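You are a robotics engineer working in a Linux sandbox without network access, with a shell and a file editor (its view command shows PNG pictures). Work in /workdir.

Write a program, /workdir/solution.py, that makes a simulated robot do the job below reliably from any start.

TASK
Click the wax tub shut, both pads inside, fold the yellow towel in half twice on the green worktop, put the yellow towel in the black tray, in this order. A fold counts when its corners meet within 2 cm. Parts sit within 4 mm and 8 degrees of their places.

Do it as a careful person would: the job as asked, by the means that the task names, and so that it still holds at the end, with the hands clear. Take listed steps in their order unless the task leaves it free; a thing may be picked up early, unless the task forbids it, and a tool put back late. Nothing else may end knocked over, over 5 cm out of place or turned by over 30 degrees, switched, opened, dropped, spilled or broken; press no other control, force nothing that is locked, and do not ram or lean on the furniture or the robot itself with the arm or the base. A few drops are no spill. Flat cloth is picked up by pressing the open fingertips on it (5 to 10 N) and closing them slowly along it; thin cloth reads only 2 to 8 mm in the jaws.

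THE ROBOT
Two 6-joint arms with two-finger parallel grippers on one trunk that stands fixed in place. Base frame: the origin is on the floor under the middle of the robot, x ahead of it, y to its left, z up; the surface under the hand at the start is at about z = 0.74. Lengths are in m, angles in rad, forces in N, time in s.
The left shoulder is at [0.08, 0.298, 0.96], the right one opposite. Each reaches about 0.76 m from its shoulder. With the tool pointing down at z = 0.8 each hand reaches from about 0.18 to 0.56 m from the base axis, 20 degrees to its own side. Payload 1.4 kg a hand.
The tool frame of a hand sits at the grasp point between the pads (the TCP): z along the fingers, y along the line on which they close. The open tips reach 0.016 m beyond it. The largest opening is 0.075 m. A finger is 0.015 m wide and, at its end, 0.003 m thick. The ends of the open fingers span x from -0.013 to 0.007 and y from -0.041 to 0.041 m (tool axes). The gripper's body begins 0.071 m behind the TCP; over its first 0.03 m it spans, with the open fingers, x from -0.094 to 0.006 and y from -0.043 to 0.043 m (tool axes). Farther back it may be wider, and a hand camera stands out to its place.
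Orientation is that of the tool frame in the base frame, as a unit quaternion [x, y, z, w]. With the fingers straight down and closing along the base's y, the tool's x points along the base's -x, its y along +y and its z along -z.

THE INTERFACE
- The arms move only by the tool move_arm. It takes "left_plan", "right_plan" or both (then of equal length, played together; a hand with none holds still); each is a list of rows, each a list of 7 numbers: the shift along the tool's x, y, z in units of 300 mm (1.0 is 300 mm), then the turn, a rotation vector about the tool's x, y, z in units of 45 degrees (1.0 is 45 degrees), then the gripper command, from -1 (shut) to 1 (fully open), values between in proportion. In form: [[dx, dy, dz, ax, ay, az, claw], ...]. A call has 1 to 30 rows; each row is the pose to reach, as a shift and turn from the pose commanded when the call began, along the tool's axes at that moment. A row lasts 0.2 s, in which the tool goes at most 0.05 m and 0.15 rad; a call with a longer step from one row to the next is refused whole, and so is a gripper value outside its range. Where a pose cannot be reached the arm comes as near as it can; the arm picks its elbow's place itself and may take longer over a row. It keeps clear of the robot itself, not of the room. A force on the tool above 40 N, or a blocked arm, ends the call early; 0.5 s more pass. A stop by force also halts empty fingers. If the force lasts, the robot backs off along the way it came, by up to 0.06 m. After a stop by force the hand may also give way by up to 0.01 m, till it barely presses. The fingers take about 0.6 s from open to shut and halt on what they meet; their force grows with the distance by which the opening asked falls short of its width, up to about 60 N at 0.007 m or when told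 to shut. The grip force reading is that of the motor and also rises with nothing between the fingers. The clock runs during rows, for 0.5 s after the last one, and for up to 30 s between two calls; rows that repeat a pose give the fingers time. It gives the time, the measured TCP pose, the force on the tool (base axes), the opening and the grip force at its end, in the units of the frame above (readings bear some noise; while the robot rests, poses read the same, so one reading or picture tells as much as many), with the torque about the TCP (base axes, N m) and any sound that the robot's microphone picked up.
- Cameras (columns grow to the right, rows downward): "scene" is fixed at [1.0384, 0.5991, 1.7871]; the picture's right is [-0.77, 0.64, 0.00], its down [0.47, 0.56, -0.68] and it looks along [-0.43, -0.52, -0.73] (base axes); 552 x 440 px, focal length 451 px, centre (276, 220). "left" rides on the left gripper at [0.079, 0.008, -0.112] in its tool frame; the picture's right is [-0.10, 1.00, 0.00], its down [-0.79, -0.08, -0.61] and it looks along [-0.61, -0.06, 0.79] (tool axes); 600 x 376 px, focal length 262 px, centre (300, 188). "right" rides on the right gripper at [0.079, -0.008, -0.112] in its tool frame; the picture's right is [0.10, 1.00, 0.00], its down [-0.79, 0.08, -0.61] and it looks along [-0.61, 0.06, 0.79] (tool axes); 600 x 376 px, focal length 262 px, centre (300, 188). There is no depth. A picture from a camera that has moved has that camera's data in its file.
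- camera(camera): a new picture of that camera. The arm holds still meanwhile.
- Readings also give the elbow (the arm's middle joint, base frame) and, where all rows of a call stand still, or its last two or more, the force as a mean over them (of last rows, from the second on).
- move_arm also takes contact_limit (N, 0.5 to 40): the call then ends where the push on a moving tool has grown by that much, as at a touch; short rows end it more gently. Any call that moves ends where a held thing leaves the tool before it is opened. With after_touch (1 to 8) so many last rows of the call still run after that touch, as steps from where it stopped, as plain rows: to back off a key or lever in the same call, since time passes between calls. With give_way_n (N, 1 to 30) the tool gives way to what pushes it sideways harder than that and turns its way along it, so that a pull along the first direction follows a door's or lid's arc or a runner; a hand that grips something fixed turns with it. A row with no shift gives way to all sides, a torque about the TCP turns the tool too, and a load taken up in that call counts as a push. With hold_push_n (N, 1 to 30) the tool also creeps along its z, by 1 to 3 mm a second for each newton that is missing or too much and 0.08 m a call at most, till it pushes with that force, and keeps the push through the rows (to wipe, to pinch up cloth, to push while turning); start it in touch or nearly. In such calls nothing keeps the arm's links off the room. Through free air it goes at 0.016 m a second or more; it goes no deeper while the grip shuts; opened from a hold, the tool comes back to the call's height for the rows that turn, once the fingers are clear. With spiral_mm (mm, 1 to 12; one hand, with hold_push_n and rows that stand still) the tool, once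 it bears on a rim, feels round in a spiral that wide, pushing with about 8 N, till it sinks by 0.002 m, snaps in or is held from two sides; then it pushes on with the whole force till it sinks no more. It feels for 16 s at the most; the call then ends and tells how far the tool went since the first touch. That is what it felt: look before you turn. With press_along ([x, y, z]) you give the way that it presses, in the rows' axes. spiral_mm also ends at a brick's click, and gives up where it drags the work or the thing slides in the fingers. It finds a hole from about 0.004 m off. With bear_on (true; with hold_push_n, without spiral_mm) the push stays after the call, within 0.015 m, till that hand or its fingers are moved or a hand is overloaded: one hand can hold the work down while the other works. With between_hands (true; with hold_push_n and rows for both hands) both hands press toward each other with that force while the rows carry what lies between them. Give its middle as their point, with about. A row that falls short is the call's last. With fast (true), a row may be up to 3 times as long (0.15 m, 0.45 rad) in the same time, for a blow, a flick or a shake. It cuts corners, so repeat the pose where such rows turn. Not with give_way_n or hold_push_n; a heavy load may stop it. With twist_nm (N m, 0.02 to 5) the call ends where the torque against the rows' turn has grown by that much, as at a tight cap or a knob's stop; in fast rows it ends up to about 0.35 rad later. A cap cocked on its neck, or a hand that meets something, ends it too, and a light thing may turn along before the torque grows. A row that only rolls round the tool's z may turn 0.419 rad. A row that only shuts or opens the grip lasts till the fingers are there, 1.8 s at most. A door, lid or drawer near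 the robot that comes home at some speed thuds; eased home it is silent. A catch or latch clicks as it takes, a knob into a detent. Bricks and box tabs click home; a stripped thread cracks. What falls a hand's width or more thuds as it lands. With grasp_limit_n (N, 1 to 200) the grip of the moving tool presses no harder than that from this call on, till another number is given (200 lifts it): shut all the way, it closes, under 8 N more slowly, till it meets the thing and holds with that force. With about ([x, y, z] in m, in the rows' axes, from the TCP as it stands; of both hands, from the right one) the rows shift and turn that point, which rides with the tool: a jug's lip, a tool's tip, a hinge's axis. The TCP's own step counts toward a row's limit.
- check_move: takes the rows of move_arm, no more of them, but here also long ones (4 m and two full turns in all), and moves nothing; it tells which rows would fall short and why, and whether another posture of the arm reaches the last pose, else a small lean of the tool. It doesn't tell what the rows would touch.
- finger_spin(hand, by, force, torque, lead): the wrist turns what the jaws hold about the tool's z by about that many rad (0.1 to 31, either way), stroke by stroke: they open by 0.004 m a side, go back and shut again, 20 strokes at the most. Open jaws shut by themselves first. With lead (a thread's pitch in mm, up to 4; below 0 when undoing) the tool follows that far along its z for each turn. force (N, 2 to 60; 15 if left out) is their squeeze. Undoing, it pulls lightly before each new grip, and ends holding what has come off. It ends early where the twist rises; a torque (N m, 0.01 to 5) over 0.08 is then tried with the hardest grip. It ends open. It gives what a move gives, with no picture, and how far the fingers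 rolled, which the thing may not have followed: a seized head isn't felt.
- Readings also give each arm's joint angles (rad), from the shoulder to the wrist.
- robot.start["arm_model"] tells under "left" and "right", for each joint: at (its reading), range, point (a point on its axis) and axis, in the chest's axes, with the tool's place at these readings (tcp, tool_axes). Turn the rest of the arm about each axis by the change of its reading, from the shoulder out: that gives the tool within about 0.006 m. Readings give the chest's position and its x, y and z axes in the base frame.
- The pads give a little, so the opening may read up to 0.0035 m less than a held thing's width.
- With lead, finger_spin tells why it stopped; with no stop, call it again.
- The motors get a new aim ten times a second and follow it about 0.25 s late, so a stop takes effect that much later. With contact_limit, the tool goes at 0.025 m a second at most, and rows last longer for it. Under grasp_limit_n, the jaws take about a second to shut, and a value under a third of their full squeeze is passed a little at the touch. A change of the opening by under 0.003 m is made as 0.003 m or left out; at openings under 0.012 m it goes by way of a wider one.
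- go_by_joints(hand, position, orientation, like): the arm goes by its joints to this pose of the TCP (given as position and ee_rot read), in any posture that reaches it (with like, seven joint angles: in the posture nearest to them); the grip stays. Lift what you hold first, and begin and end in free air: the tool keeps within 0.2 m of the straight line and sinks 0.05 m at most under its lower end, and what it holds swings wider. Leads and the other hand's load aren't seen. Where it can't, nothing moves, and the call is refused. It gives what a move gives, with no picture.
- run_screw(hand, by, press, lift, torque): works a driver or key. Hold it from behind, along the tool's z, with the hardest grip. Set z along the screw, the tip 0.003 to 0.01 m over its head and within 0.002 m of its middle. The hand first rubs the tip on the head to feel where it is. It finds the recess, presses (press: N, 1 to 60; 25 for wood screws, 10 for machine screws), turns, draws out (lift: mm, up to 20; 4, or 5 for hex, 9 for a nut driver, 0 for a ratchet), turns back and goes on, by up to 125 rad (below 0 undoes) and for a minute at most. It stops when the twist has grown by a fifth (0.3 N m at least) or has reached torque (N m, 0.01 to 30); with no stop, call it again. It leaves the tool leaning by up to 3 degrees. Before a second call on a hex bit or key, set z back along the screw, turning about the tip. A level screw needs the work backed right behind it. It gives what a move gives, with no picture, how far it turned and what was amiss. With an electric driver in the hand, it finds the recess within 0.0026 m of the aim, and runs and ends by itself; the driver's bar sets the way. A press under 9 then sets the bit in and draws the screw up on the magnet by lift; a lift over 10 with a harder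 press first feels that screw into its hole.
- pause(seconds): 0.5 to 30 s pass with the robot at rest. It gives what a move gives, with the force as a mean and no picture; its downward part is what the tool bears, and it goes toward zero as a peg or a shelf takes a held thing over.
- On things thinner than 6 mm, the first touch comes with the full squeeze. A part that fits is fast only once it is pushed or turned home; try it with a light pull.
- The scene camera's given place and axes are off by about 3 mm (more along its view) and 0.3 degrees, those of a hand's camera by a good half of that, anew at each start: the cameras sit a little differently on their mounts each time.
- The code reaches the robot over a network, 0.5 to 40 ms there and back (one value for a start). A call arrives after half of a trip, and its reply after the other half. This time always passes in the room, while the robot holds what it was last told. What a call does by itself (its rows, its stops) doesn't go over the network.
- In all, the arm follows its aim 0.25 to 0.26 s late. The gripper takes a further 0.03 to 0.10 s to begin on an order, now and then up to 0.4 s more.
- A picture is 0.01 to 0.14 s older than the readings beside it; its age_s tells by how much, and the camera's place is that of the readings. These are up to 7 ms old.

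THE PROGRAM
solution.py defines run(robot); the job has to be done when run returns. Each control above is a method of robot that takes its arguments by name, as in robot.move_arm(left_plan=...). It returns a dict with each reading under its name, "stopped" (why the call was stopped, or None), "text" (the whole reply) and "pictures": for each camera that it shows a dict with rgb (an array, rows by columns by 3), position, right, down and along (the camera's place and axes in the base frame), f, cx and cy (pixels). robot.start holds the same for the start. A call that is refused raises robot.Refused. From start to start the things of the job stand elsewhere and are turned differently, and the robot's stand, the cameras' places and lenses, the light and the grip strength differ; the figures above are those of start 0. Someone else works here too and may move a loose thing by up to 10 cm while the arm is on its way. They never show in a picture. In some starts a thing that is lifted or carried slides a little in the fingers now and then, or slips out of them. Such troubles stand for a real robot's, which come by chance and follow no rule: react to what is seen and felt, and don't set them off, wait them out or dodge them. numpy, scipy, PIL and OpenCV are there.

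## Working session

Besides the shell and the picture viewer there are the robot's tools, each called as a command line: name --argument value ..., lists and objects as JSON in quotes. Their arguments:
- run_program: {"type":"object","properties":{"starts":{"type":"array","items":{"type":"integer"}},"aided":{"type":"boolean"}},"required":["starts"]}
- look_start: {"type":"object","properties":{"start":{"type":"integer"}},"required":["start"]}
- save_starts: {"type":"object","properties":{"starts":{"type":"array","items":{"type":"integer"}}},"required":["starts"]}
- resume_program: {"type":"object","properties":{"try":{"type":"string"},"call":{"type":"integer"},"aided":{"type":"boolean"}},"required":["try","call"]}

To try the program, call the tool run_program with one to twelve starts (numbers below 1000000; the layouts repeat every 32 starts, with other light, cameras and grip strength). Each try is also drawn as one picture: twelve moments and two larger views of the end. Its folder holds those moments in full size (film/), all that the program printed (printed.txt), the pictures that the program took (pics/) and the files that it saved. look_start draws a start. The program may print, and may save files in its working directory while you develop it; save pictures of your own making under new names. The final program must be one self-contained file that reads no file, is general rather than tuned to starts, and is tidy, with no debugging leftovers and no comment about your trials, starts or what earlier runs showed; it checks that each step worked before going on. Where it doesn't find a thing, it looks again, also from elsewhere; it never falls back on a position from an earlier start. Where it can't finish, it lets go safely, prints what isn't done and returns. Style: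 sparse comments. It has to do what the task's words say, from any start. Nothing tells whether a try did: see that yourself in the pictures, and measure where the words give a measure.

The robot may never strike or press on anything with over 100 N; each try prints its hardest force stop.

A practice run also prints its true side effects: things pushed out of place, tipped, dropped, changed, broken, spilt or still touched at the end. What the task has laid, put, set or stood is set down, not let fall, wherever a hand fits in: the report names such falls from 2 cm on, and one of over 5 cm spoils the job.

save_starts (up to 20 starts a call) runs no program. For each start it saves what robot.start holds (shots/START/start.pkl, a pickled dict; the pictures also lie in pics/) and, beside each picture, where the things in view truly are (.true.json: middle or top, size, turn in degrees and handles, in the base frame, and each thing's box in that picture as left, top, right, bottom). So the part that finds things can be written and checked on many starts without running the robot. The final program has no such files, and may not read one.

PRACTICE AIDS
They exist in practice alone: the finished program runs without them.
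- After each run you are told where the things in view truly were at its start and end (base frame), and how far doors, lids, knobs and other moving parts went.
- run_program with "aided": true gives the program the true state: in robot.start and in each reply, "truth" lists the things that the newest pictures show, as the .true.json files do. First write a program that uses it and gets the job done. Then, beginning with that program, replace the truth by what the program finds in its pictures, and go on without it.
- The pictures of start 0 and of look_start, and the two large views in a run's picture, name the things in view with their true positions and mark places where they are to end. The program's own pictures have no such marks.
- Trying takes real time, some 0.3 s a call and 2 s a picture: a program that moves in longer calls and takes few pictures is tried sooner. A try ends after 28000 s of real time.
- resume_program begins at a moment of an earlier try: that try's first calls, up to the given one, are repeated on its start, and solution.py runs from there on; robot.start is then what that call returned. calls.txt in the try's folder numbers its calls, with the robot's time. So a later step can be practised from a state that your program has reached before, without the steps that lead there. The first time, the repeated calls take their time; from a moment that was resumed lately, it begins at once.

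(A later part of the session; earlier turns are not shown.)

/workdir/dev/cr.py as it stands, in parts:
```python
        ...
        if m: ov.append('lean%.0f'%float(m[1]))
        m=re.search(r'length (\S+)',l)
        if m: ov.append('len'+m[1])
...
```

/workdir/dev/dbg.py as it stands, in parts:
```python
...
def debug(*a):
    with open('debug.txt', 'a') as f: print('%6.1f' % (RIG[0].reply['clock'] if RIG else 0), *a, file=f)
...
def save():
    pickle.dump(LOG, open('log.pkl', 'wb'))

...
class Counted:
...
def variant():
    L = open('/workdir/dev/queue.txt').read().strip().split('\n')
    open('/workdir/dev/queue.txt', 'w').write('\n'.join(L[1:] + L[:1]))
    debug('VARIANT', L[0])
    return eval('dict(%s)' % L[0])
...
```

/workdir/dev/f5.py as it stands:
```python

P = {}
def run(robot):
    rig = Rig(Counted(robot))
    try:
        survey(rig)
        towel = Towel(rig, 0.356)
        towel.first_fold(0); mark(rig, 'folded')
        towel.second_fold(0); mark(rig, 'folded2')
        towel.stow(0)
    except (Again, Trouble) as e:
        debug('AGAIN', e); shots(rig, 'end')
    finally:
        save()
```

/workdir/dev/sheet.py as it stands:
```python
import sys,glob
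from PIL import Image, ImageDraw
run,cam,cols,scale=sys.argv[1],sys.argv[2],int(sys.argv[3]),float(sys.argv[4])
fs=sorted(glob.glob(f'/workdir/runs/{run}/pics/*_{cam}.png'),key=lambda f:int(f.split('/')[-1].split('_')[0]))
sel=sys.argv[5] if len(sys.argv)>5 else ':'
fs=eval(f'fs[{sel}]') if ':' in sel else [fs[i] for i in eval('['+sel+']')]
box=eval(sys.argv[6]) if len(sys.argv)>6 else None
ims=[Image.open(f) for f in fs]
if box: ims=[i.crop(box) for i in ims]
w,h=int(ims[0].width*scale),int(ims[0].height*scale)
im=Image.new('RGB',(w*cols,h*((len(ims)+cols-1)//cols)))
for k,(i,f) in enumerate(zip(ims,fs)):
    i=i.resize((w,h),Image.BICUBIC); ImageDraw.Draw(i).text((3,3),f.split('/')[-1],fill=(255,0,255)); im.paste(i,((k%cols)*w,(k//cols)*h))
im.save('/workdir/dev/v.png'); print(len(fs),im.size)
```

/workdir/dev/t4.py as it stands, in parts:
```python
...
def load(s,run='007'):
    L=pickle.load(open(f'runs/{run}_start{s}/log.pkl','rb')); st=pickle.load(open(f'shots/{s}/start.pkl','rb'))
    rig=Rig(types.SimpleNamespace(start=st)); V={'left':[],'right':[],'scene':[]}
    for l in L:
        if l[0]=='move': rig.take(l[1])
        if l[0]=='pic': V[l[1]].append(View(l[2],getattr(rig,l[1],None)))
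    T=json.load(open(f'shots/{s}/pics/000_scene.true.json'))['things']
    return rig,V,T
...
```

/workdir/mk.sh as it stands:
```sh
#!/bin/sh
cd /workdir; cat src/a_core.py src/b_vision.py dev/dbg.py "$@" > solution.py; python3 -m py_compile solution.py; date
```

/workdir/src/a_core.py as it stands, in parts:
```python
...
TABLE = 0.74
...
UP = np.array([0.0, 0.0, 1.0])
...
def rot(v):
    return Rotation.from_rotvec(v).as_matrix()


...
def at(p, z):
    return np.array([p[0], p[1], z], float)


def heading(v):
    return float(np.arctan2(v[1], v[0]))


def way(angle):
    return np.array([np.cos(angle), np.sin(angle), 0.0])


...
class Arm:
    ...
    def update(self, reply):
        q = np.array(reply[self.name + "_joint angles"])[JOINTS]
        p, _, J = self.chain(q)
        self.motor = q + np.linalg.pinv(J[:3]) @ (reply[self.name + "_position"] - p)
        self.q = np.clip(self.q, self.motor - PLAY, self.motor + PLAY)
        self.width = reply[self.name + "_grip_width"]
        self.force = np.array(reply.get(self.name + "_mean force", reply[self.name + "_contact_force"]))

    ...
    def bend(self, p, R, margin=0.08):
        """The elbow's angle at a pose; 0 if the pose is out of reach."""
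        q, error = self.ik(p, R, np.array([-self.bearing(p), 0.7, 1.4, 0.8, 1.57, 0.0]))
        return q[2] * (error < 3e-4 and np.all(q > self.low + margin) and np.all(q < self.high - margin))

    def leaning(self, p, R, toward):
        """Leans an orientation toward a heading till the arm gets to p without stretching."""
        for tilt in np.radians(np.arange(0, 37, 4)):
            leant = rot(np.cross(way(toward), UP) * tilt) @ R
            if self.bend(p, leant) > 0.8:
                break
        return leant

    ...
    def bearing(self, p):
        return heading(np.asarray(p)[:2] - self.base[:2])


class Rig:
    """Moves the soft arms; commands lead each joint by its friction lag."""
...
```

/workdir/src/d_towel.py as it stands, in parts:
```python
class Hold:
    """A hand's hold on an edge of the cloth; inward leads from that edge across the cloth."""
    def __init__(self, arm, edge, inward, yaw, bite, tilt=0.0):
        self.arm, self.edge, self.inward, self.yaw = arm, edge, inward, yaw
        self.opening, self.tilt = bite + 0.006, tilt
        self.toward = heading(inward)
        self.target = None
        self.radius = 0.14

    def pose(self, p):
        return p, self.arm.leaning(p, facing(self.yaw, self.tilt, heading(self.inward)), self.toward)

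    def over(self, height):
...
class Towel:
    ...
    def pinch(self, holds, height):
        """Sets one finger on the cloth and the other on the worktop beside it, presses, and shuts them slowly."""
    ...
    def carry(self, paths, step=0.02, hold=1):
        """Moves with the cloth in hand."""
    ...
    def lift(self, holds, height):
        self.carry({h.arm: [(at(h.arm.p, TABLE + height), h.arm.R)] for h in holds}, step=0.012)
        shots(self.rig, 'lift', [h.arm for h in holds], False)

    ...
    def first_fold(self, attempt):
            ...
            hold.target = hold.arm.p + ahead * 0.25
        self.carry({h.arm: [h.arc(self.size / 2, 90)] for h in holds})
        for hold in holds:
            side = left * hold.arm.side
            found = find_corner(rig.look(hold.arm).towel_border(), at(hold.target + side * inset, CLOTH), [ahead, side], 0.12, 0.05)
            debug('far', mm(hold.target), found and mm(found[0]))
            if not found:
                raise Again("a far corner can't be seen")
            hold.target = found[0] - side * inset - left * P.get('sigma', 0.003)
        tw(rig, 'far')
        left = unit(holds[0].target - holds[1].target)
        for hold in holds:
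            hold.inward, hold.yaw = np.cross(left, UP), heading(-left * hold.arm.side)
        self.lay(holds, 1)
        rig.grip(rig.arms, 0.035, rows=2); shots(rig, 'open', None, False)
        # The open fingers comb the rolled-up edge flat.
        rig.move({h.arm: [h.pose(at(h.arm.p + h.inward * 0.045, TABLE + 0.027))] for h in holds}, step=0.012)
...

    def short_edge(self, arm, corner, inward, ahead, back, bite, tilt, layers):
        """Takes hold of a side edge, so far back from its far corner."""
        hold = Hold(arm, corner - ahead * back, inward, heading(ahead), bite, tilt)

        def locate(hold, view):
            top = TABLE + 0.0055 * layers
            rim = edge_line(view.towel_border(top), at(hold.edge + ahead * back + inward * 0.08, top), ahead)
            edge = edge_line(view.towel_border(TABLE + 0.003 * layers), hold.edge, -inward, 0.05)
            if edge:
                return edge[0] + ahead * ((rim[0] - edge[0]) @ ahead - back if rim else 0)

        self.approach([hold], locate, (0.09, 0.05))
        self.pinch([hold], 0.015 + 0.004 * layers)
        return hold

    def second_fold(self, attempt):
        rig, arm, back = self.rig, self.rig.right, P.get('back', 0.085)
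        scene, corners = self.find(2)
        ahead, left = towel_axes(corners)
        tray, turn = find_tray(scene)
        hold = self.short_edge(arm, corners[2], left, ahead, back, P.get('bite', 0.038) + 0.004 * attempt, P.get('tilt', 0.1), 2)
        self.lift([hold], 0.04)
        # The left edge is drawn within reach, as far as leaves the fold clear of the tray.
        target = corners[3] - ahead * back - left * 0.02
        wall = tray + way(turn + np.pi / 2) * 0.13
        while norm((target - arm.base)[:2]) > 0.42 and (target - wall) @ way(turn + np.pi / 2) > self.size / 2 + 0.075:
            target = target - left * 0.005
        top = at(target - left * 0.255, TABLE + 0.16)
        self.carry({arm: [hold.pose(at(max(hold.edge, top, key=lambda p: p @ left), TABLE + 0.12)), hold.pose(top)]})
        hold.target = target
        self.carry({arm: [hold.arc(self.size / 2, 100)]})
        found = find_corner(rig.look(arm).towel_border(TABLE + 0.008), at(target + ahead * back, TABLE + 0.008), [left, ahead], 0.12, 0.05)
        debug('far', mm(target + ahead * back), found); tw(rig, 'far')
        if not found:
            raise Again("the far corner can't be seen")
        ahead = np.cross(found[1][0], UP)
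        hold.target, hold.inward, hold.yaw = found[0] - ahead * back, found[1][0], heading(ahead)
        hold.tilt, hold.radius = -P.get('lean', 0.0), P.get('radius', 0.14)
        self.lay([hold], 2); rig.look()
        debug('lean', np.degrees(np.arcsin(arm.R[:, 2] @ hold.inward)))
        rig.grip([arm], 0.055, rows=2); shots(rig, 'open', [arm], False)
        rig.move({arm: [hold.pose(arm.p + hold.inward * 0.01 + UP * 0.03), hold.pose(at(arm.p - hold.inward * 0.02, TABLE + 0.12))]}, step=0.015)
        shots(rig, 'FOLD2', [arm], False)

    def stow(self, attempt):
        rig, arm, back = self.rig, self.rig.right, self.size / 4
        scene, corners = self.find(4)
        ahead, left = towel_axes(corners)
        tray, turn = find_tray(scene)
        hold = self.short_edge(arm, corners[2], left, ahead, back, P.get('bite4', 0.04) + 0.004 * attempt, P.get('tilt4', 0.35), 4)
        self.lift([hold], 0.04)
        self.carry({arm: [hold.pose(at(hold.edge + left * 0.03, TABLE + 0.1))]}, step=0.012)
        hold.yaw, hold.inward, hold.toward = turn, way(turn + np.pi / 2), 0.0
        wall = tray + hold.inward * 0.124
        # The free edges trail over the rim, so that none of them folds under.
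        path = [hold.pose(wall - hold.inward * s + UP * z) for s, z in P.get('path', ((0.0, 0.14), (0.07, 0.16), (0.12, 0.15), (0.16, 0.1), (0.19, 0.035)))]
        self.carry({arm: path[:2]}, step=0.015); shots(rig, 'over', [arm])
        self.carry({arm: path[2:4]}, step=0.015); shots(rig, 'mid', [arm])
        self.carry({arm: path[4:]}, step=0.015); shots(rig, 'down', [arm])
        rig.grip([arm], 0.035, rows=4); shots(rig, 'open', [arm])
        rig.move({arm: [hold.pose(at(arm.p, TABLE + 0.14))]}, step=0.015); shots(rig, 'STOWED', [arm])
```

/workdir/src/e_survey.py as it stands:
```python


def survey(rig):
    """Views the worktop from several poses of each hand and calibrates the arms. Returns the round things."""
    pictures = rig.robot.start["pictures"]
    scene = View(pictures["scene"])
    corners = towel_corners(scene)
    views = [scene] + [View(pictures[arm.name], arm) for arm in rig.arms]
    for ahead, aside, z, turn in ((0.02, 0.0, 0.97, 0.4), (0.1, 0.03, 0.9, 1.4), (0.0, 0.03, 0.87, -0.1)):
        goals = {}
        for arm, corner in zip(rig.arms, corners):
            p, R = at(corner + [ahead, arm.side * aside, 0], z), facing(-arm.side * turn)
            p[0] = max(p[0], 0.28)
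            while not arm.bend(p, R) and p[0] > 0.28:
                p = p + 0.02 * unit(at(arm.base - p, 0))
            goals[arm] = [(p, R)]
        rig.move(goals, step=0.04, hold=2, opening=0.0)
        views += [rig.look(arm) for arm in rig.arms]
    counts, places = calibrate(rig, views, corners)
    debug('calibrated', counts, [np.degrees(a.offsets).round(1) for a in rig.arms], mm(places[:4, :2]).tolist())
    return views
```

View /workdir/dev/v.png

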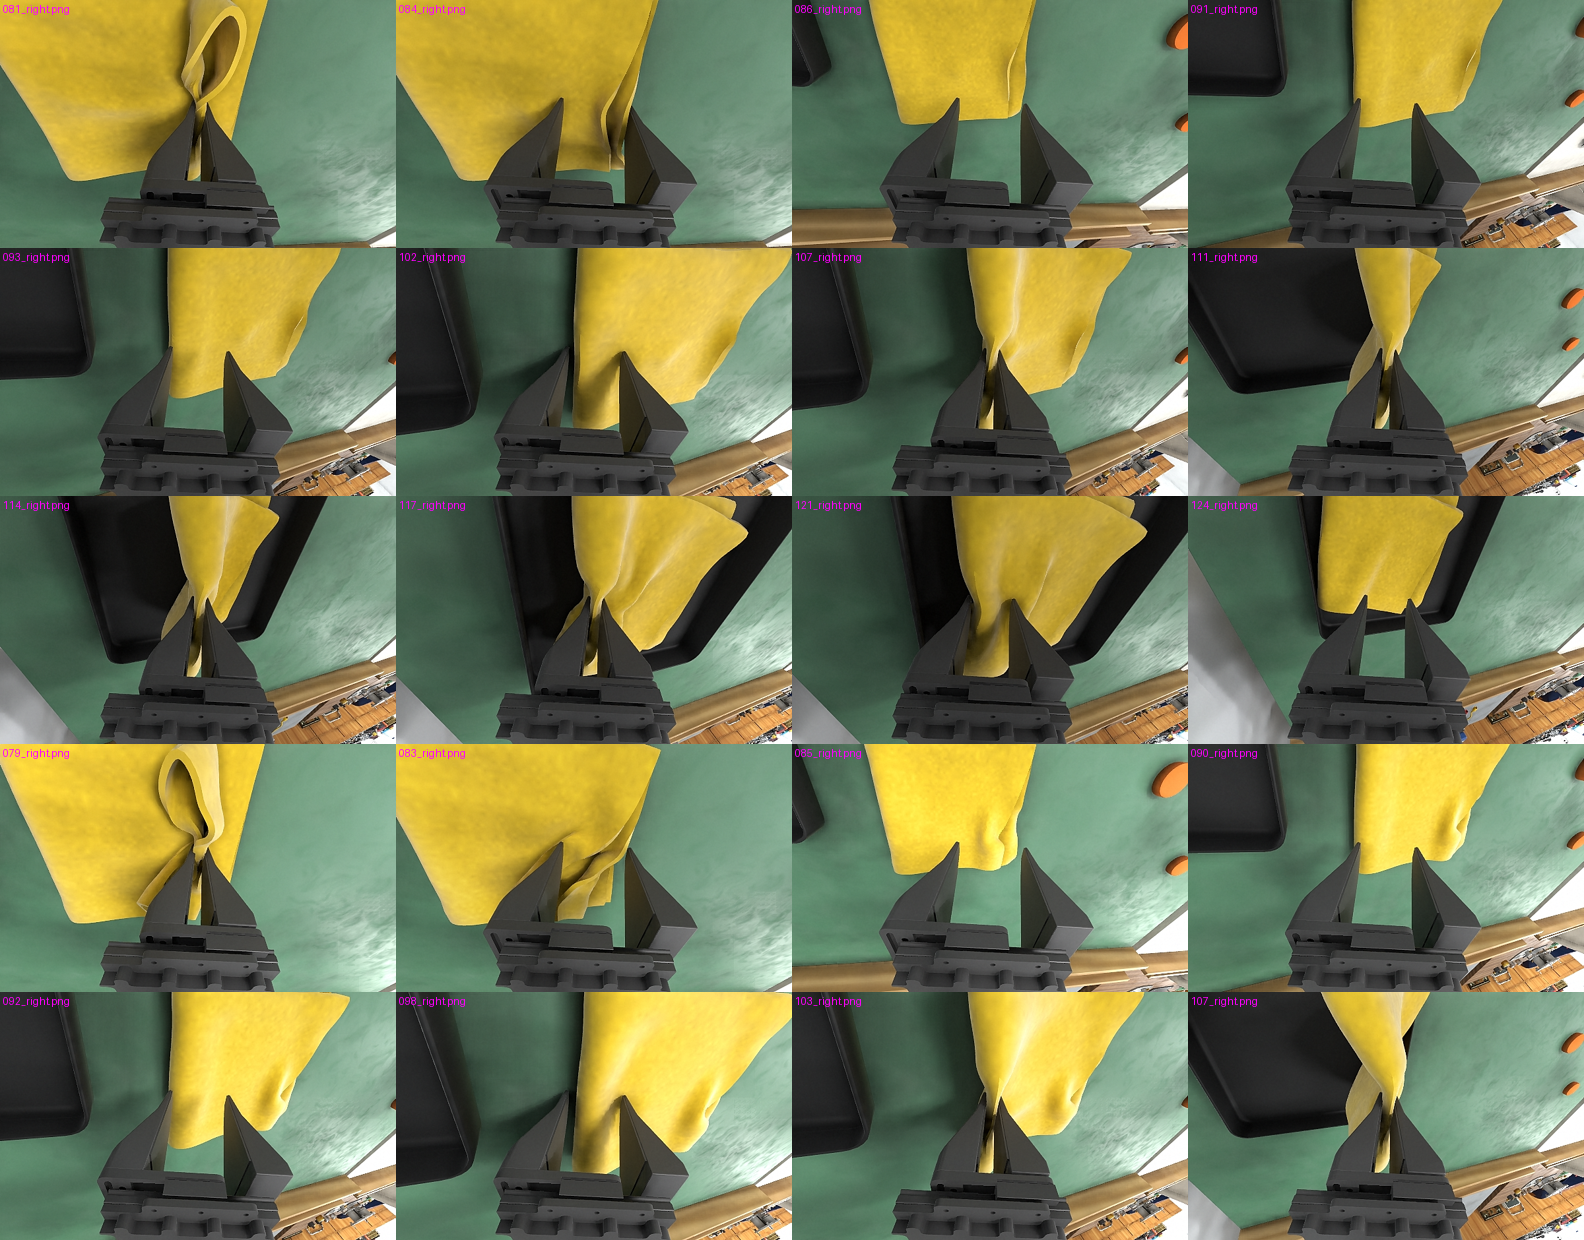

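```bash
cd /workdir && python3 - <<'E'
s=open('src/d_towel.py').read()
s=s.replace('''        self.toward = heading(inward)
        self.target = None
''','''        self.pitch = 0.0
        self.target = None
''')
s=s.replace('''        return p, self.arm.leaning(p, facing(self.yaw, self.tilt, heading(self.inward)), self.toward)
''','''        return p, self.arm.leaning(p, self.facing(self.tilt), self.toward(p))

    def facing(self, tilt):
        return rot(np.cross(way(self.yaw), UP) * self.pitch) @ facing(self.yaw, tilt, heading(self.inward))

    def toward(self, p):
        return heading(self.inward) if self.inward[0] > 0.7 else self.arm.bearing(p)

    def suit(self, places):
        """Leans the hand forward, for the whole of the hold, till it gets to these places at these tilts."""
        for self.pitch in np.radians(np.arange(0, 25, 4)):
            if all(self.arm.bend(p, self.facing(tilt)) > 0.8 for p, tilt in places):
                break
''')
s=s.replace('''    def short_edge(self, arm, corner, inward, ahead, back, bite, tilt, layers):
        """Takes hold of a side edge, so far back from its far corner."""
        hold = Hold(arm, corner - ahead * back, inward, heading(ahead), bite, tilt)
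''','''    def short_edge(self, hold, back, layers):
        """Takes hold of a side edge, so far back from its far corner."""
        inward, ahead = hold.inward, way(hold.yaw)
''')
s=s.replace('''        self.pinch([hold], 0.015 + 0.004 * layers)
        return hold
''','''        self.pinch([hold], 0.015 + 0.004 * layers)
        self.lift([hold], 0.04)
''')
s=s.replace('''        hold = self.short_edge(arm, corners[2], left, ahead, back, P.get('bite', 0.038) + 0.004 * attempt, P.get('tilt', 0.1), 2)
        self.lift([hold], 0.04)
''','''        hold = Hold(arm, corners[2] - ahead * back, left, heading(ahead), P.get('bite', 0.038) + 0.004 * attempt, P.get('tilt', 0.1))
''')
s=s.replace('''        top = at(target - left * 0.255, TABLE + 0.16)
''','''        top = at(target - left * 0.255, TABLE + 0.16)
        hold.suit([(hold.edge, hold.tilt), (top, 0.0), (top + left * 0.09, 0.0), (target - left * 0.04 + UP * 0.02, -P.get('lean', 0.0))])
        debug('pitch', np.degrees(hold.pitch))
        self.short_edge(hold, back, 2)
        hold.tilt = 0.0
''')
s=s.replace('''        hold = self.short_edge(arm, corners[2], left, ahead, back, P.get('bite4', 0.04) + 0.004 * attempt, P.get('tilt4', 0.35), 4)
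        self.lift([hold], 0.04)
        self.carry({arm: [hold.pose(at(hold.edge + left * 0.03, TABLE + 0.1))]}, step=0.012)
        hold.yaw, hold.inward, hold.toward = turn, way(turn + np.pi / 2), 0.0
        wall = tray + hold.inward * 0.124
        # The free edges trail over the rim, so that none of them folds under.
        path = [hold.pose(wall - hold.inward * s + UP * z) for s, z in P.get('path', ((0.0, 0.14), (0.07, 0.16), (0.12, 0.15), (0.16, 0.1), (0.19, 0.035)))]
''','''        hold = Hold(arm, corners[2] - ahead * back, left, heading(ahead), P.get('bite4', 0.06) + 0.004 * attempt, P.get('tilt4', 0.2))
        inward = way(turn + np.pi / 2)
        # The free edges trail over the rim, so that none of them folds under.
        high = P.get('high', 0.15)
        path = [tray + inward * (0.124 - s) + UP * z for s, z in ((0.0, high - 0.01), (0.07, high), (0.12, high), (0.155, min(high, 0.1)), (0.175, 0.035))]
        hold.suit([(p, hold.tilt) for p in [hold.edge] + path])
        self.short_edge(hold, back, 4)
        self.carry({arm: [hold.pose(at(hold.edge + left * 0.03, TABLE + min(0.1, high - 0.01)))]}, step=0.012)
        hold.yaw, hold.inward = turn, inward
        path = [hold.pose(p) for p in path]
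''')
s=s.replace("- left * P.get('sigma', 0.003)","+ left * P.get('sigma', 0.007)")
open('src/d_towel.py','w').write(s)
s=open('dev/f5.py').read()
s=s.replace("    rig = Rig(Counted(robot))\n","    rig = Rig(Counted(robot)); P.update(variant())\n")
open('dev/f5.py','w').write(s)
s=open('/workdir/dev/cr.py').read()
s=s.replace("        m=re.search(r'length","        m=re.search(r' pitch (\\S+)',l)\n        if m: ov.append('pitch%.0f'%float(m[1]))\n        m=re.search(r'length")
open('/workdir/dev/cr.py','w').write(s)
E
printf 'back=.085,lean=0,bite4=.06,high=.15\nback=.055,lean=0,bite4=.06,high=.09\nback=.085,lean=.4,bite4=.068,high=.15\nback=.055,lean=.4,bite4=.068,high=.09\n' > dev/queue.txt; ./mk.sh src/d_towel.py src/e_survey.py dev/f5.py
```

```text
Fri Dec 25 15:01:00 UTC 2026
```

run_program --starts '[22,12,26,20,1,4,19,9]' --aided true

```text
start 22: the program ran to its end; ended at 131 s after 104 calls; force stops 0; side effects: none; picture: runs/029_start22/film.png
truly, at the start (base frame, m): wax tub middle [0.308, 0.513, 0.772], turned -179.0 degrees; wax pad middle [0.348, 0.246, 0.748], turned 36.0 degrees; wax pad middle [0.491, 0.424, 0.748], turned 131.0 degrees; tub lid middle [0.335, 0.374, 0.747], turned -47.0 degrees; yellow towel middle [0.431, 0.003, 0.744], its own corners [[0.233, 0.148, 0.744], [0.276, -0.192, 0.743], [0.631, -0.151, 0.745], [0.584, 0.202, 0.744]], 98% lying open; green worktop top [0.502, 0.0, 0.74], turned -90.0 degrees; black tray top [0.36, -0.35, 0.744], turned -90.0 degrees; black tray middle [0.36, -0.35, 0.76], turned -90.0 degrees
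truly, at the end (base frame, m): wax tub middle [0.308, 0.513, 0.772], turned -179.0 degrees; wax pad middle [0.348, 0.246, 0.748], turned 36.0 degrees; wax pad middle [0.491, 0.424, 0.748], turned 131.0 degrees; tub lid middle [0.335, 0.374, 0.747], turned -47.0 degrees; yellow towel middle [0.358, -0.373, 0.756], its own corners [[0.437, -0.292, 0.751], [0.45, -0.286, 0.747], [0.451, -0.294, 0.762], [0.441, -0.297, 0.747]], 27% lying open; green worktop top [0.502, 0.0, 0.74], turned -90.0 degrees; black tray top [0.36, -0.35, 0.744], turned -90.0 degrees; black tray middle [0.36, -0.35, 0.76], turned -90.0 degrees

start 12: the program ran to its end; ended at 126 s after 113 calls; force stops 0; side effects: none; picture: runs/029_start12/film.png
truly, at the start (base frame, m): wax tub middle [0.291, 0.423, 0.772], turned 179.0 degrees; wax pad middle [0.339, 0.567, 0.748], turned 116.0 degrees; wax pad middle [0.33, 0.327, 0.748], turned -132.0 degrees; tub lid middle [0.546, 0.355, 0.747], turned 164.0 degrees; yellow towel middle [0.479, 0.054, 0.744], its own corners [[0.289, 0.209, 0.744], [0.315, -0.134, 0.743], [0.671, -0.109, 0.745], [0.641, 0.245, 0.744]], 98% lying open; green worktop top [0.552, 0.05, 0.74], turned -90.0 degrees; black tray top [0.41, -0.3, 0.744], turned -90.0 degrees; black tray middle [0.41, -0.3, 0.76], turned -90.0 degrees
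truly, at the end (base frame, m): wax tub middle [0.291, 0.423, 0.772], turned 179.0 degrees; wax pad middle [0.339, 0.567, 0.748], turned 116.0 degrees; wax pad middle [0.33, 0.327, 0.748], turned -132.0 degrees; tub lid middle [0.546, 0.355, 0.747], turned 164.0 degrees; yellow towel middle [0.413, -0.324, 0.757], its own corners [[0.501, -0.254, 0.753], [0.511, -0.25, 0.758], [0.509, -0.263, 0.764], [0.503, -0.235, 0.747]], 26% lying open; green worktop top [0.552, 0.05, 0.74], turned -90.0 degrees; black tray top [0.41, -0.3, 0.744], turned -90.0 degrees; black tray middle [0.41, -0.3, 0.76], turned -90.0 degrees

start 26: the program ran to its end; ended at 134 s after 118 calls; force stops 0; side effects: none; picture: runs/029_start26/film.png
truly, at the start (base frame, m): wax tub middle [0.566, 0.531, 0.772], turned 18.0 degrees; wax pad middle [0.428, 0.481, 0.748], turned -167.0 degrees; wax pad middle [0.462, 0.326, 0.748], turned 41.0 degrees; tub lid middle [0.33, 0.576, 0.747], turned -132.0 degrees; yellow towel middle [0.452, 0.058, 0.744], its own corners [[0.254, 0.202, 0.744], [0.298, -0.138, 0.743], [0.652, -0.095, 0.745], [0.604, 0.258, 0.744]], 98% lying open; green worktop top [0.552, 0.05, 0.74], turned -90.0 degrees; black tray top [0.41, -0.3, 0.744], turned -90.0 degrees; black tray middle [0.41, -0.3, 0.76], turned -90.0 degrees
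truly, at the end (base frame, m): wax tub middle [0.566, 0.531, 0.772], turned 18.0 degrees; wax pad middle [0.428, 0.481, 0.748], turned -167.0 degrees; wax pad middle [0.462, 0.326, 0.748], turned 41.0 degrees; tub lid middle [0.33, 0.576, 0.747], turned -132.0 degrees; yellow towel middle [0.404, -0.352, 0.764], its own corners [[0.486, -0.277, 0.75], [0.494, -0.275, 0.757], [0.502, -0.293, 0.76], [0.478, -0.274, 0.747]], 23% lying open; green worktop top [0.552, 0.05, 0.74], turned -90.0 degrees; black tray top [0.41, -0.3, 0.744], turned -90.0 degrees; black tray middle [0.41, -0.3, 0.76], turned -90.0 degrees

start 20: the program ran to its end; ended at 126 s after 107 calls; force stops 0; side effects: none; picture: runs/029_start20/film.png
truly, at the start (base frame, m): wax tub middle [0.353, 0.288, 0.772], turned -43.0 degrees; wax pad middle [0.306, 0.179, 0.748], turned -144.0 degrees; wax pad middle [0.528, 0.341, 0.748], turned 2.0 degrees; tub lid middle [0.339, 0.379, 0.747], turned -93.0 degrees; yellow towel middle [0.458, -0.028, 0.744], its own corners [[0.264, 0.123, 0.744], [0.298, -0.219, 0.743], [0.653, -0.187, 0.745], [0.616, 0.166, 0.744]], 97% lying open; green worktop top [0.552, -0.05, 0.74], turned -90.0 degrees; black tray top [0.41, -0.4, 0.744], turned -90.0 degrees; black tray middle [0.41, -0.4, 0.76], turned -90.0 degrees
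truly, at the end (base frame, m): wax tub middle [0.353, 0.288, 0.772], turned -43.0 degrees; wax pad middle [0.306, 0.179, 0.748], turned -144.0 degrees; wax pad middle [0.528, 0.341, 0.748], turned 2.0 degrees; tub lid middle [0.339, 0.379, 0.747], turned -93.0 degrees; yellow towel middle [0.408, -0.422, 0.756], its own corners [[0.49, -0.336, 0.751], [0.497, -0.334, 0.757], [0.5, -0.348, 0.764], [0.494, -0.341, 0.747]], 26% lying open; green worktop top [0.552, -0.05, 0.74], turned -90.0 degrees; black tray top [0.41, -0.4, 0.744], turned -90.0 degrees; black tray middle [0.41, -0.4, 0.76], turned -90.0 degrees

start 1: the program ran to its end; ended at 135 s after 113 calls; force stops 0; side effects: none; picture: runs/029_start1/film.png
truly, at the start (base frame, m): wax tub middle [0.474, 0.49, 0.772], turned -164.0 degrees; wax pad middle [0.36, 0.364, 0.748], turned -97.0 degrees; wax pad middle [0.516, 0.244, 0.748], turned 112.0 degrees; tub lid middle [0.497, 0.383, 0.747], turned -170.0 degrees; yellow towel middle [0.548, 0.026, 0.744], its own corners [[0.344, 0.162, 0.744], [0.402, -0.176, 0.743], [0.754, -0.119, 0.745], [0.692, 0.231, 0.744]], 98% lying open; green worktop top [0.652, 0.0, 0.74], turned -90.0 degrees; black tray top [0.51, -0.35, 0.744], turned -90.0 degrees
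truly, at the end (base frame, m): wax tub middle [0.474, 0.49, 0.772], turned -164.0 degrees; wax pad middle [0.36, 0.364, 0.748], turned -97.0 degrees; wax pad middle [0.516, 0.244, 0.748], turned 112.0 degrees; tub lid middle [0.497, 0.383, 0.747], turned -170.0 degrees; yellow towel middle [0.519, -0.4, 0.76], its own corners [[0.598, -0.31, 0.751], [0.608, -0.323, 0.756], [0.604, -0.331, 0.765], [0.604, -0.316, 0.748]], 24% lying open; green worktop top [0.652, 0.0, 0.74], turned -90.0 degrees; black tray top [0.51, -0.35, 0.744], turned -90.0 degrees; black tray middle [0.51, -0.35, 0.76], turned -90.0 degrees

start 4: the program ran to its end; ended at 126 s after 108 calls; force stops 0; side effects: none; picture: runs/029_start4/film.png
truly, at the start (base frame, m): wax tub middle [0.419, 0.174, 0.772], turned 169.0 degrees; wax pad middle [0.602, 0.212, 0.748], turned 180.0 degrees; wax pad middle [0.515, 0.113, 0.748], turned 36.0 degrees; tub lid middle [0.298, 0.3, 0.747], turned 16.0 degrees; yellow towel middle [0.476, -0.146, 0.744], its own corners [[0.281, 0.003, 0.744], [0.318, -0.339, 0.743], [0.673, -0.303, 0.745], [0.632, 0.05, 0.744]], 98% lying open; green worktop top [0.602, -0.15, 0.74], turned -90.0 degrees; black tray top [0.46, -0.5, 0.744], turned -90.0 degrees; red tray middle [0.36, 0.76, 0.753], turned -90.0 degrees
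truly, at the end (base frame, m): wax tub middle [0.419, 0.174, 0.772], turned 169.0 degrees; wax pad middle [0.602, 0.212, 0.748], turned 180.0 degrees; wax pad middle [0.515, 0.113, 0.748], turned 36.0 degrees; tub lid middle [0.298, 0.3, 0.747], turned 16.0 degrees; yellow towel middle [0.463, -0.512, 0.756], its own corners [[0.55, -0.43, 0.753], [0.553, -0.427, 0.758], [0.552, -0.436, 0.766], [0.549, -0.426, 0.747]], 25% lying open; green worktop top [0.602, -0.15, 0.74], turned -90.0 degrees; black tray top [0.46, -0.5, 0.744], turned -90.0 degrees; black tray middle [0.46, -0.5, 0.76], turned -90.0 degrees; red tray middle [0.36, 0.76, 0.753], turned -90.0 degrees

start 19: the program ran to its end; ended at 132 s after 111 calls; force stops 0; side effects: none; picture: runs/029_start19/film.png
truly, at the start (base frame, m): wax tub middle [0.488, 0.405, 0.772], turned 141.0 degrees; wax pad middle [0.659, 0.24, 0.748], turned 0.0 degrees; wax pad middle [0.575, 0.167, 0.748], turned 83.0 degrees; tub lid middle [0.394, 0.114, 0.747], turned 21.0 degrees; yellow towel middle [0.594, -0.083, 0.744], its own corners [[0.394, 0.059, 0.744], [0.442, -0.28, 0.743], [0.796, -0.234, 0.745], [0.744, 0.118, 0.744]], 98% lying open; green worktop top [0.652, -0.1, 0.74], turned -90.0 degrees; black tray top [0.51, -0.45, 0.744], turned -90.0 degrees
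truly, at the end (base frame, m): wax tub middle [0.488, 0.405, 0.772], turned 141.0 degrees; wax pad middle [0.659, 0.24, 0.748], turned 0.0 degrees; wax pad middle [0.575, 0.167, 0.748], turned 83.0 degrees; tub lid middle [0.394, 0.114, 0.747], turned 21.0 degrees; yellow towel middle [0.509, -0.47, 0.762], its own corners [[0.585, -0.418, 0.747], [0.578, -0.384, 0.748], [0.581, -0.375, 0.774], [0.585, -0.453, 0.747]], 22% lying open; green worktop top [0.652, -0.1, 0.74], turned -90.0 degrees; black tray top [0.51, -0.45, 0.744], turned -90.0 degrees; black tray middle [0.51, -0.45, 0.76], turned -90.0 degrees

start 9: the program ran to its end; ended at 119 s after 103 calls; force stops 0; side effects: none; picture: runs/029_start9/film.png
truly, at the start (base frame, m): wax tub middle [0.337, 0.311, 0.772], turned 58.0 degrees; wax pad middle [0.194, 0.422, 0.748], turned -1.0 degrees; wax pad middle [0.479, 0.297, 0.748], turned -117.0 degrees; tub lid middle [0.306, 0.437, 0.747], turned -92.0 degrees; yellow towel middle [0.501, 0.014, 0.744], its own corners [[0.3, 0.155, 0.744], [0.351, -0.185, 0.743], [0.704, -0.135, 0.745], [0.649, 0.216, 0.744]], 97% lying open; green worktop top [0.502, 0.0, 0.74], turned -90.0 degrees; black tray top [0.36, -0.35, 0.744], turned -90.0 degrees
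truly, at the end (base frame, m): wax tub middle [0.337, 0.311, 0.772], turned 58.0 degrees; wax pad middle [0.194, 0.422, 0.748], turned -1.0 degrees; wax pad middle [0.479, 0.297, 0.748], turned -117.0 degrees; tub lid middle [0.306, 0.437, 0.747], turned -92.0 degrees; yellow towel middle [0.353, -0.403, 0.762], its own corners [[0.437, -0.334, 0.752], [0.438, -0.328, 0.757], [0.443, -0.342, 0.765], [0.442, -0.317, 0.749]], 23% lying open; green worktop top [0.502, 0.0, 0.74], turned -90.0 degrees; black tray top [0.36, -0.35, 0.744], turned -90.0 degrees; black tray middle [0.36, -0.35, 0.76], turned -90.0 degrees
```

```bash
cd /workdir && python3 dev/cr.py 029 'FOLD1|FOLD2|STOWED'
```

```text
== 029_start1
   0.0 VARIANT back=.085,lean=.4,bite4=.068,high=.15
   25.2 STOP stopped in row 4 (right hand): the held thing left the tool; the commanded pose is now t
   FOLD1 max 16 A-D [-7 2 5] B-C [ 4 15 10] top 0.758 w3.0/2.7 l3@140 r24@140 l1@138 r15@123 l1@137 r8@112
   FOLD2 max 34 A[-7 2 5] B[-16 -9 12] C[-23 -25 23] D@[549 42 743] top 0.788 pitch20 w3.8 r22@140 lean-21
  STOWED max 22 A[-6 6 3] B[ 4 -7 8] C[ 0 -15 17] D@[ 604 -316 748] top 0.793 w12.7
== 029_start12
   0.0 VARIANT back=.055,lean=0,bite4=.06,high=.09
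   25.8 STOP stopped in row 7 (left hand): the held thing left the tool; the commanded pose is now th
   FOLD1 max 11 A-D [-7 3 4] B-C [ 2 11 4] top 0.756 w3.2/2.5 l2@140 r-2@140
   66.6 STOP stopped in row 11 (right hand): the held thing left the tool; the commanded pose is now
   68.6 STOP stopped in row 1 (right hand): the held thing left the tool; the commanded pose is now t
   FOLD2 max 14 A[-6 4 4] B[ 6 5 12] C[ 4 -6 18] D@[512 87 744] top 0.787 pitch12 w5.7 r19@140 lean4
   106.5 STOP stopped in row 11 (right hand): the held thing left the tool; the commanded pose is now
  STOWED max 29 A[ -2 -19 6] B[ 8 -15 11] C[ 6 -28 17] D@[ 503 -235 747] top 0.782 w11.1
== 029_start19
   0.0 VARIANT back=.085,lean=.4,bite4=.068,high=.15
   33.6 STOP stopped in row 6 (right hand): the held thing left the tool; the commanded pose is now t
   37.6 STOP stopped in row 4 (left hand): the held thing left the tool; the commanded pose is now th
   FOLD1 max 10 A-D [-1 2 7] B-C [-2 10 14] top 0.759 w3.8/3.5 l4@140 r-2@140
   FOLD2 max 16 A[0 2 5] B[ 4 -1 10] C[ 3 -14 19] D@[545 -55 743] top 0.771 pitch8 w7.4 r8@140 lean-22
  STOWED max 78 A[ 0 35 0] B[-7 69 1] C[-4 78 27] D@[ 585 -453 747] top 0.793 w11.5
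== 029_start20
   0.0 VARIANT back=.055,lean=.4,bite4=.068,high=.09
   25.2 STOP stopped in row 4 (right hand): the held thing left the tool; the commanded pose is now t
   27.9 STOP stopped in row 3 (right hand): the held thing left the tool; the commanded pose is now t
   FOLD1 max 10 A-D [-6 5 10] B-C [-2 10 4] top 0.756 w3.5/2.6 l5@140 r4@140
   FOLD2 max 14 A[-5 5 3] B[4 5 9] C[ 6 -4 16] D@[515 -18 744] top 0.788 pitch12 w7.2 r29@140 lean-21
  STOWED max 16 A[-4 5 4] B[ 3 7 10] C[ 6 -7 17] D@[ 494 -341 747] top 0.775 w12.5
== 029_start22
   0.0 VARIANT back=.055,lean=.4,bite4=.068,high=.09
   FOLD1 max 15 A-D [-5 3 4] B-C [ 6 14 10] top 0.758 w3.9/4.0 l-3@140 r12@140 l-1@142 r6@132
   FOLD2 max 13 A[-5 4 3] B[ 6 11 5] C[ 3 0 19] D@[527 29 744] top 0.788 pitch24 w7.2 r26@140 lean-21
  STOWED max 14 A[-4 5 4] B[ 9 11 0] C[10 3 15] D@[ 441 -297 747] top 0.776 w12.3
== 029_start26
   0.0 VARIANT back=.085,lean=0,bite4=.06,high=.15
   29.1 STOP stopped in row 5 (left hand): the held thing left the tool; the commanded pose is now th
   31.8 STOP stopped in row 2 (left hand): the held thing left the tool; the commanded pose is now th
   35.3 STOP stopped in row 4 (left hand): the held thing left the tool; the commanded pose is now th
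   FOLD1 max 12 A-D [-7 5 7] B-C [ 0 12 4] top 0.755 w3.2/2.7 l7@140 r-6@140 l2@135 r-1@144
   FOLD2 max  8 A[-7 4 4] B[-3 7 12] C[-2 -1 17] D@[506 97 744] top 0.771 pitch12 w6.6 r5@140 lean2
  STOWED max 31 A[ 8 -3 3] B[16 -1 10] C[ 24 -19 13] D@[ 478 -274 747] top 0.804 w12.5
== 029_start4
   0.0 VARIANT back=.055,lean=0,bite4=.06,high=.09
   34.6 STOP stopped in row 7 (right hand): the held thing left the tool; the commanded pose is now t
   FOLD1 max 17 A-D [-2 2 5] B-C [ 3 17 7] top 0.757 w3.4/2.7 l4@140 r-5@140
   FOLD2 max  8 A[-3 2 5] B[ 1 3 10] C[-4 -3 21] D@[ 511 -109 743] top 0.793 pitch0 w6.6 r12@140 lean1
  STOWED max 10 A[ 1 -4 6] B[ 4 -1 11] C[ 3 -10 19] D@[ 549 -426 747] top 0.777 w12.0
== 029_start9
   0.0 VARIANT back=.085,lean=0,bite4=.06,high=.15
   FOLD1 max 16 A-D [-7 -1 6] B-C [ 4 16 13] top 0.758 w3.5/4.3 l6@140 r25@140 l6@136 r8@123
   FOLD2 max 14 A[-5 1 5] B[-12 8 6] C[-10 1 17] D@[509 32 743] top 0.77 pitch4 w6.6 r17@140 lean0
  STOWED max 25 A[ -5 -17 3] B[ -4 -11 8] C[ 1 -25 16] D@[ 442 -317 749] top 0.801 w11.8
```

```bash
cd /workdir && cat > dev/tags.py <<'E'
# usage: tags.py 'run_dirs glob' TAG cam scale cols  -> picture taken at/after TAG, cropped round the towel for the scene camera
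import sys,glob,re,pickle
import numpy as np
from PIL import Image, ImageDraw
ims=[]
for d in sorted(sum([glob.glob('/workdir/runs/%s*'%a) for a in sys.argv[1].split(',')],[])):
    L=pickle.load(open(d+'/log.pkl','rb')); txt=open(d+'/debug.txt').read()
    for tag in sys.argv[2].split(','):
        tag,cam=tag.split(':')
        m=re.findall(r'^ *(\S+) +%s[ |]'%tag,txt,re.M)
        if not m: continue
        t=float(m[-1]); c=[e for e in L if e[0]=='pic' and e[1]==cam and e[5]>=t-0.06]
        if not c: continue
        e=c[0]; im=Image.fromarray(e[2]['rgb']); S=int(sys.argv[3])
        if cam=='scene':
            T=[x for x in e[4] or [] if x['name']=='yellow towel']
            p=np.array(T[0]['centre']) if T else np.array([.45,-.2,.75]); q=(p-e[3]['p'])@e[3]['R']; u,v=np.array([e[2]['cx'],e[2]['cy']])+e[2]['f']*q[:2]/q[2]
            im=im.crop((int(u-64),int(v-40),int(u+64),int(v+40)))
        im=im.resize((S,int(S*.627)),Image.BICUBIC); ImageDraw.Draw(im).text((3,3),d.split('/')[-1]+' '+tag,fill=(255,0,255)); ims.append(im)
n=int(sys.argv[4]); w,h=ims[0].size
c=Image.new('RGB',(w*n,h*((len(ims)+n-1)//n)))
for k,i in enumerate(ims): c.paste(i,((k%n)*w,(k//n)*h))
c.save('/workdir/dev/v.png')
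E
python3 dev/tags.py 029 FOLD2:right,FOLD2:scene,STOWED:right,STOWED:scene 330 4
```

```text
(no output)
```

View /workdir/dev/v.png

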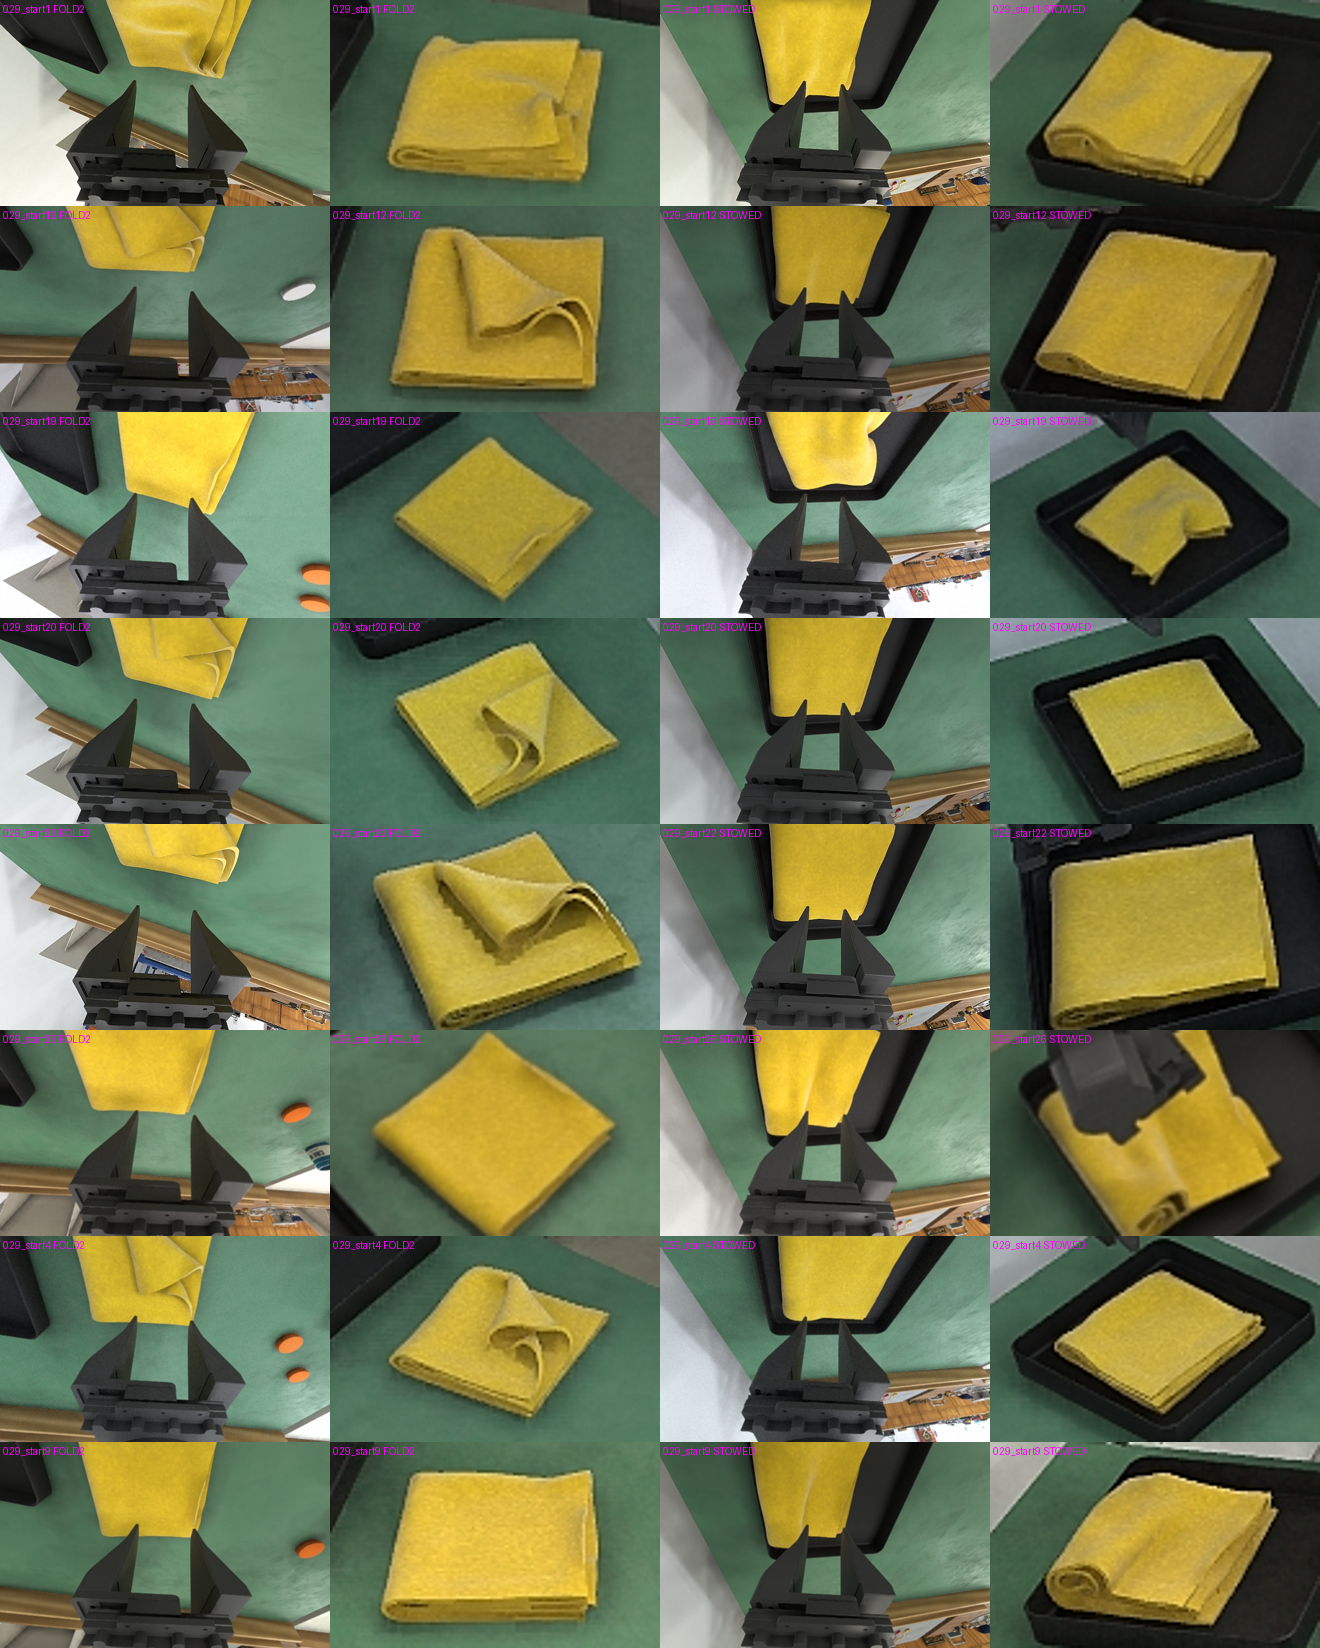

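```bash
cd /workdir && cat > dev/st.py <<'E'
import sys,glob,re
import numpy as np
for d in sorted(sum([glob.glob('/workdir/runs/%s*'%a) for a in sys.argv[1].split(',')],[])):
    t=open(d+'/debug.txt').read(); v=re.search('VARIANT (.*)',t); t=t[t.rfind('find ['):]
    s=''
    for m in re.finditer(r'TOWEL (\w*) (\[\[.*\]\])',t):
        A,B,C,D=np.array(eval(m[2]))
        if m[1] in ('','lift','over','mid','STOWED'): s+=' %s(%d %d %d)'%(m[1],(A-D)[1],(B-D)[1],(C-D)[1])
    print(d.split('/')[-1],v and v[1][-24:],'w',re.findall(r'shut .* w (\S+)',t),s, 'stops',t.count('STOP'))
E
python3 dev/st.py 029; sed -n '/MARK folded /,/MARK folded2/p' runs/029_start1/debug.txt | head -12 | cut -c1-150; python3 dev/sheet.py 029_start1 right 4 0.66 '-21:-13'
```

```text
029_start1 n=.4,bite4=.068,high=.15 w ['12.7']  (2 -9 -25) lift(2 -9 -24) over(7 0 26) mid(7 -8 -18) STOWED(6 -7 -15) stops 0
029_start12 ean=0,bite4=.06,high=.09 w ['11.1']  (4 5 -6) lift(3 3 -8) over(-15 -9 -18) mid(-19 -15 -24) STOWED(-19 -15 -28) stops 1
029_start19 n=.4,bite4=.068,high=.15 w ['11.5']  (2 -1 -14) lift(2 -1 -12) over(32 34 44) mid(33 67 78) STOWED(35 69 78) stops 0
029_start20 n=.4,bite4=.068,high=.09 w ['12.5']  (5 5 -4) lift(5 5 -4) over(5 8 0) mid(6 9 -2) STOWED(5 7 -7) stops 0
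029_start22 n=.4,bite4=.068,high=.09 w ['12.3']  (4 11 0) lift(4 11 2) over(4 8 3) mid(5 10 4) STOWED(5 11 3) stops 0
029_start26 ean=0,bite4=.06,high=.15 w ['12.5']  (4 7 -1) lift(5 8 0) over(22 27 52) mid(-3 2 -15) STOWED(-3 -1 -19) stops 0
029_start4 ean=0,bite4=.06,high=.09 w ['12.0']  (2 3 -3) lift(3 3 -3) over(-3 1 -2) mid(-4 0 -5) STOWED(-4 -1 -10) stops 0
029_start9 ean=0,bite4=.06,high=.15 w ['11.8']  (1 8 1) lift(-1 6 -3) over(-15 -10 16) mid(-16 -8 -20) STOWED(-17 -11 -25) stops 0
  54.6 MARK folded 54
  58.5 find [[336.5, 171.2], [386.2, -183.2], [571.5, -153.1], [515.8, 200.6]]
  58.5    TOWEL  [[506, 200, 748], [576, -139, 755], [572, -154, 745], [513, 198, 743]] 0.758 0.51
  58.5 pitch 20.0
  61.7 approach right [ 487.4 -165.6  748. ] [ 485.4 -168.   748. ]
  63.1 approach right [ 485.4 -168.   748. ] [ 484.  -167.6  748. ]
  71.5 pressed | r tip [ 477.  -153.   740.8] F [0.  0.  9.6] w 44.0 g 0
  71.5    TOWEL pressed [[506, 200, 748], [576, -139, 755], [572, -154, 745], [513, 198, 743]] 0.758 0.51
  77.9 shut | r tip [ 476.  -140.   743.4] F [-1.2  0.5  4.2] w 3.8 g 54
  79.5 lift | r tip [ 474.1 -140.7  777.1] F [-1.1  0.7 -2.4] w 3.8 g 54
  79.5    TOWEL lift [[508, 197, 748], [565, -138, 792], [551, -160, 747], [515, 195, 743]] 0.8 0.48
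  83.5 far [540.1  37.4 748. ] (array([0.547, 0.044, 0.748]), [array([-0.1038,  0.9946,  0.    ]), array([0.9952, 0.0975, 0.    ])])
8 (1584, 496)
```

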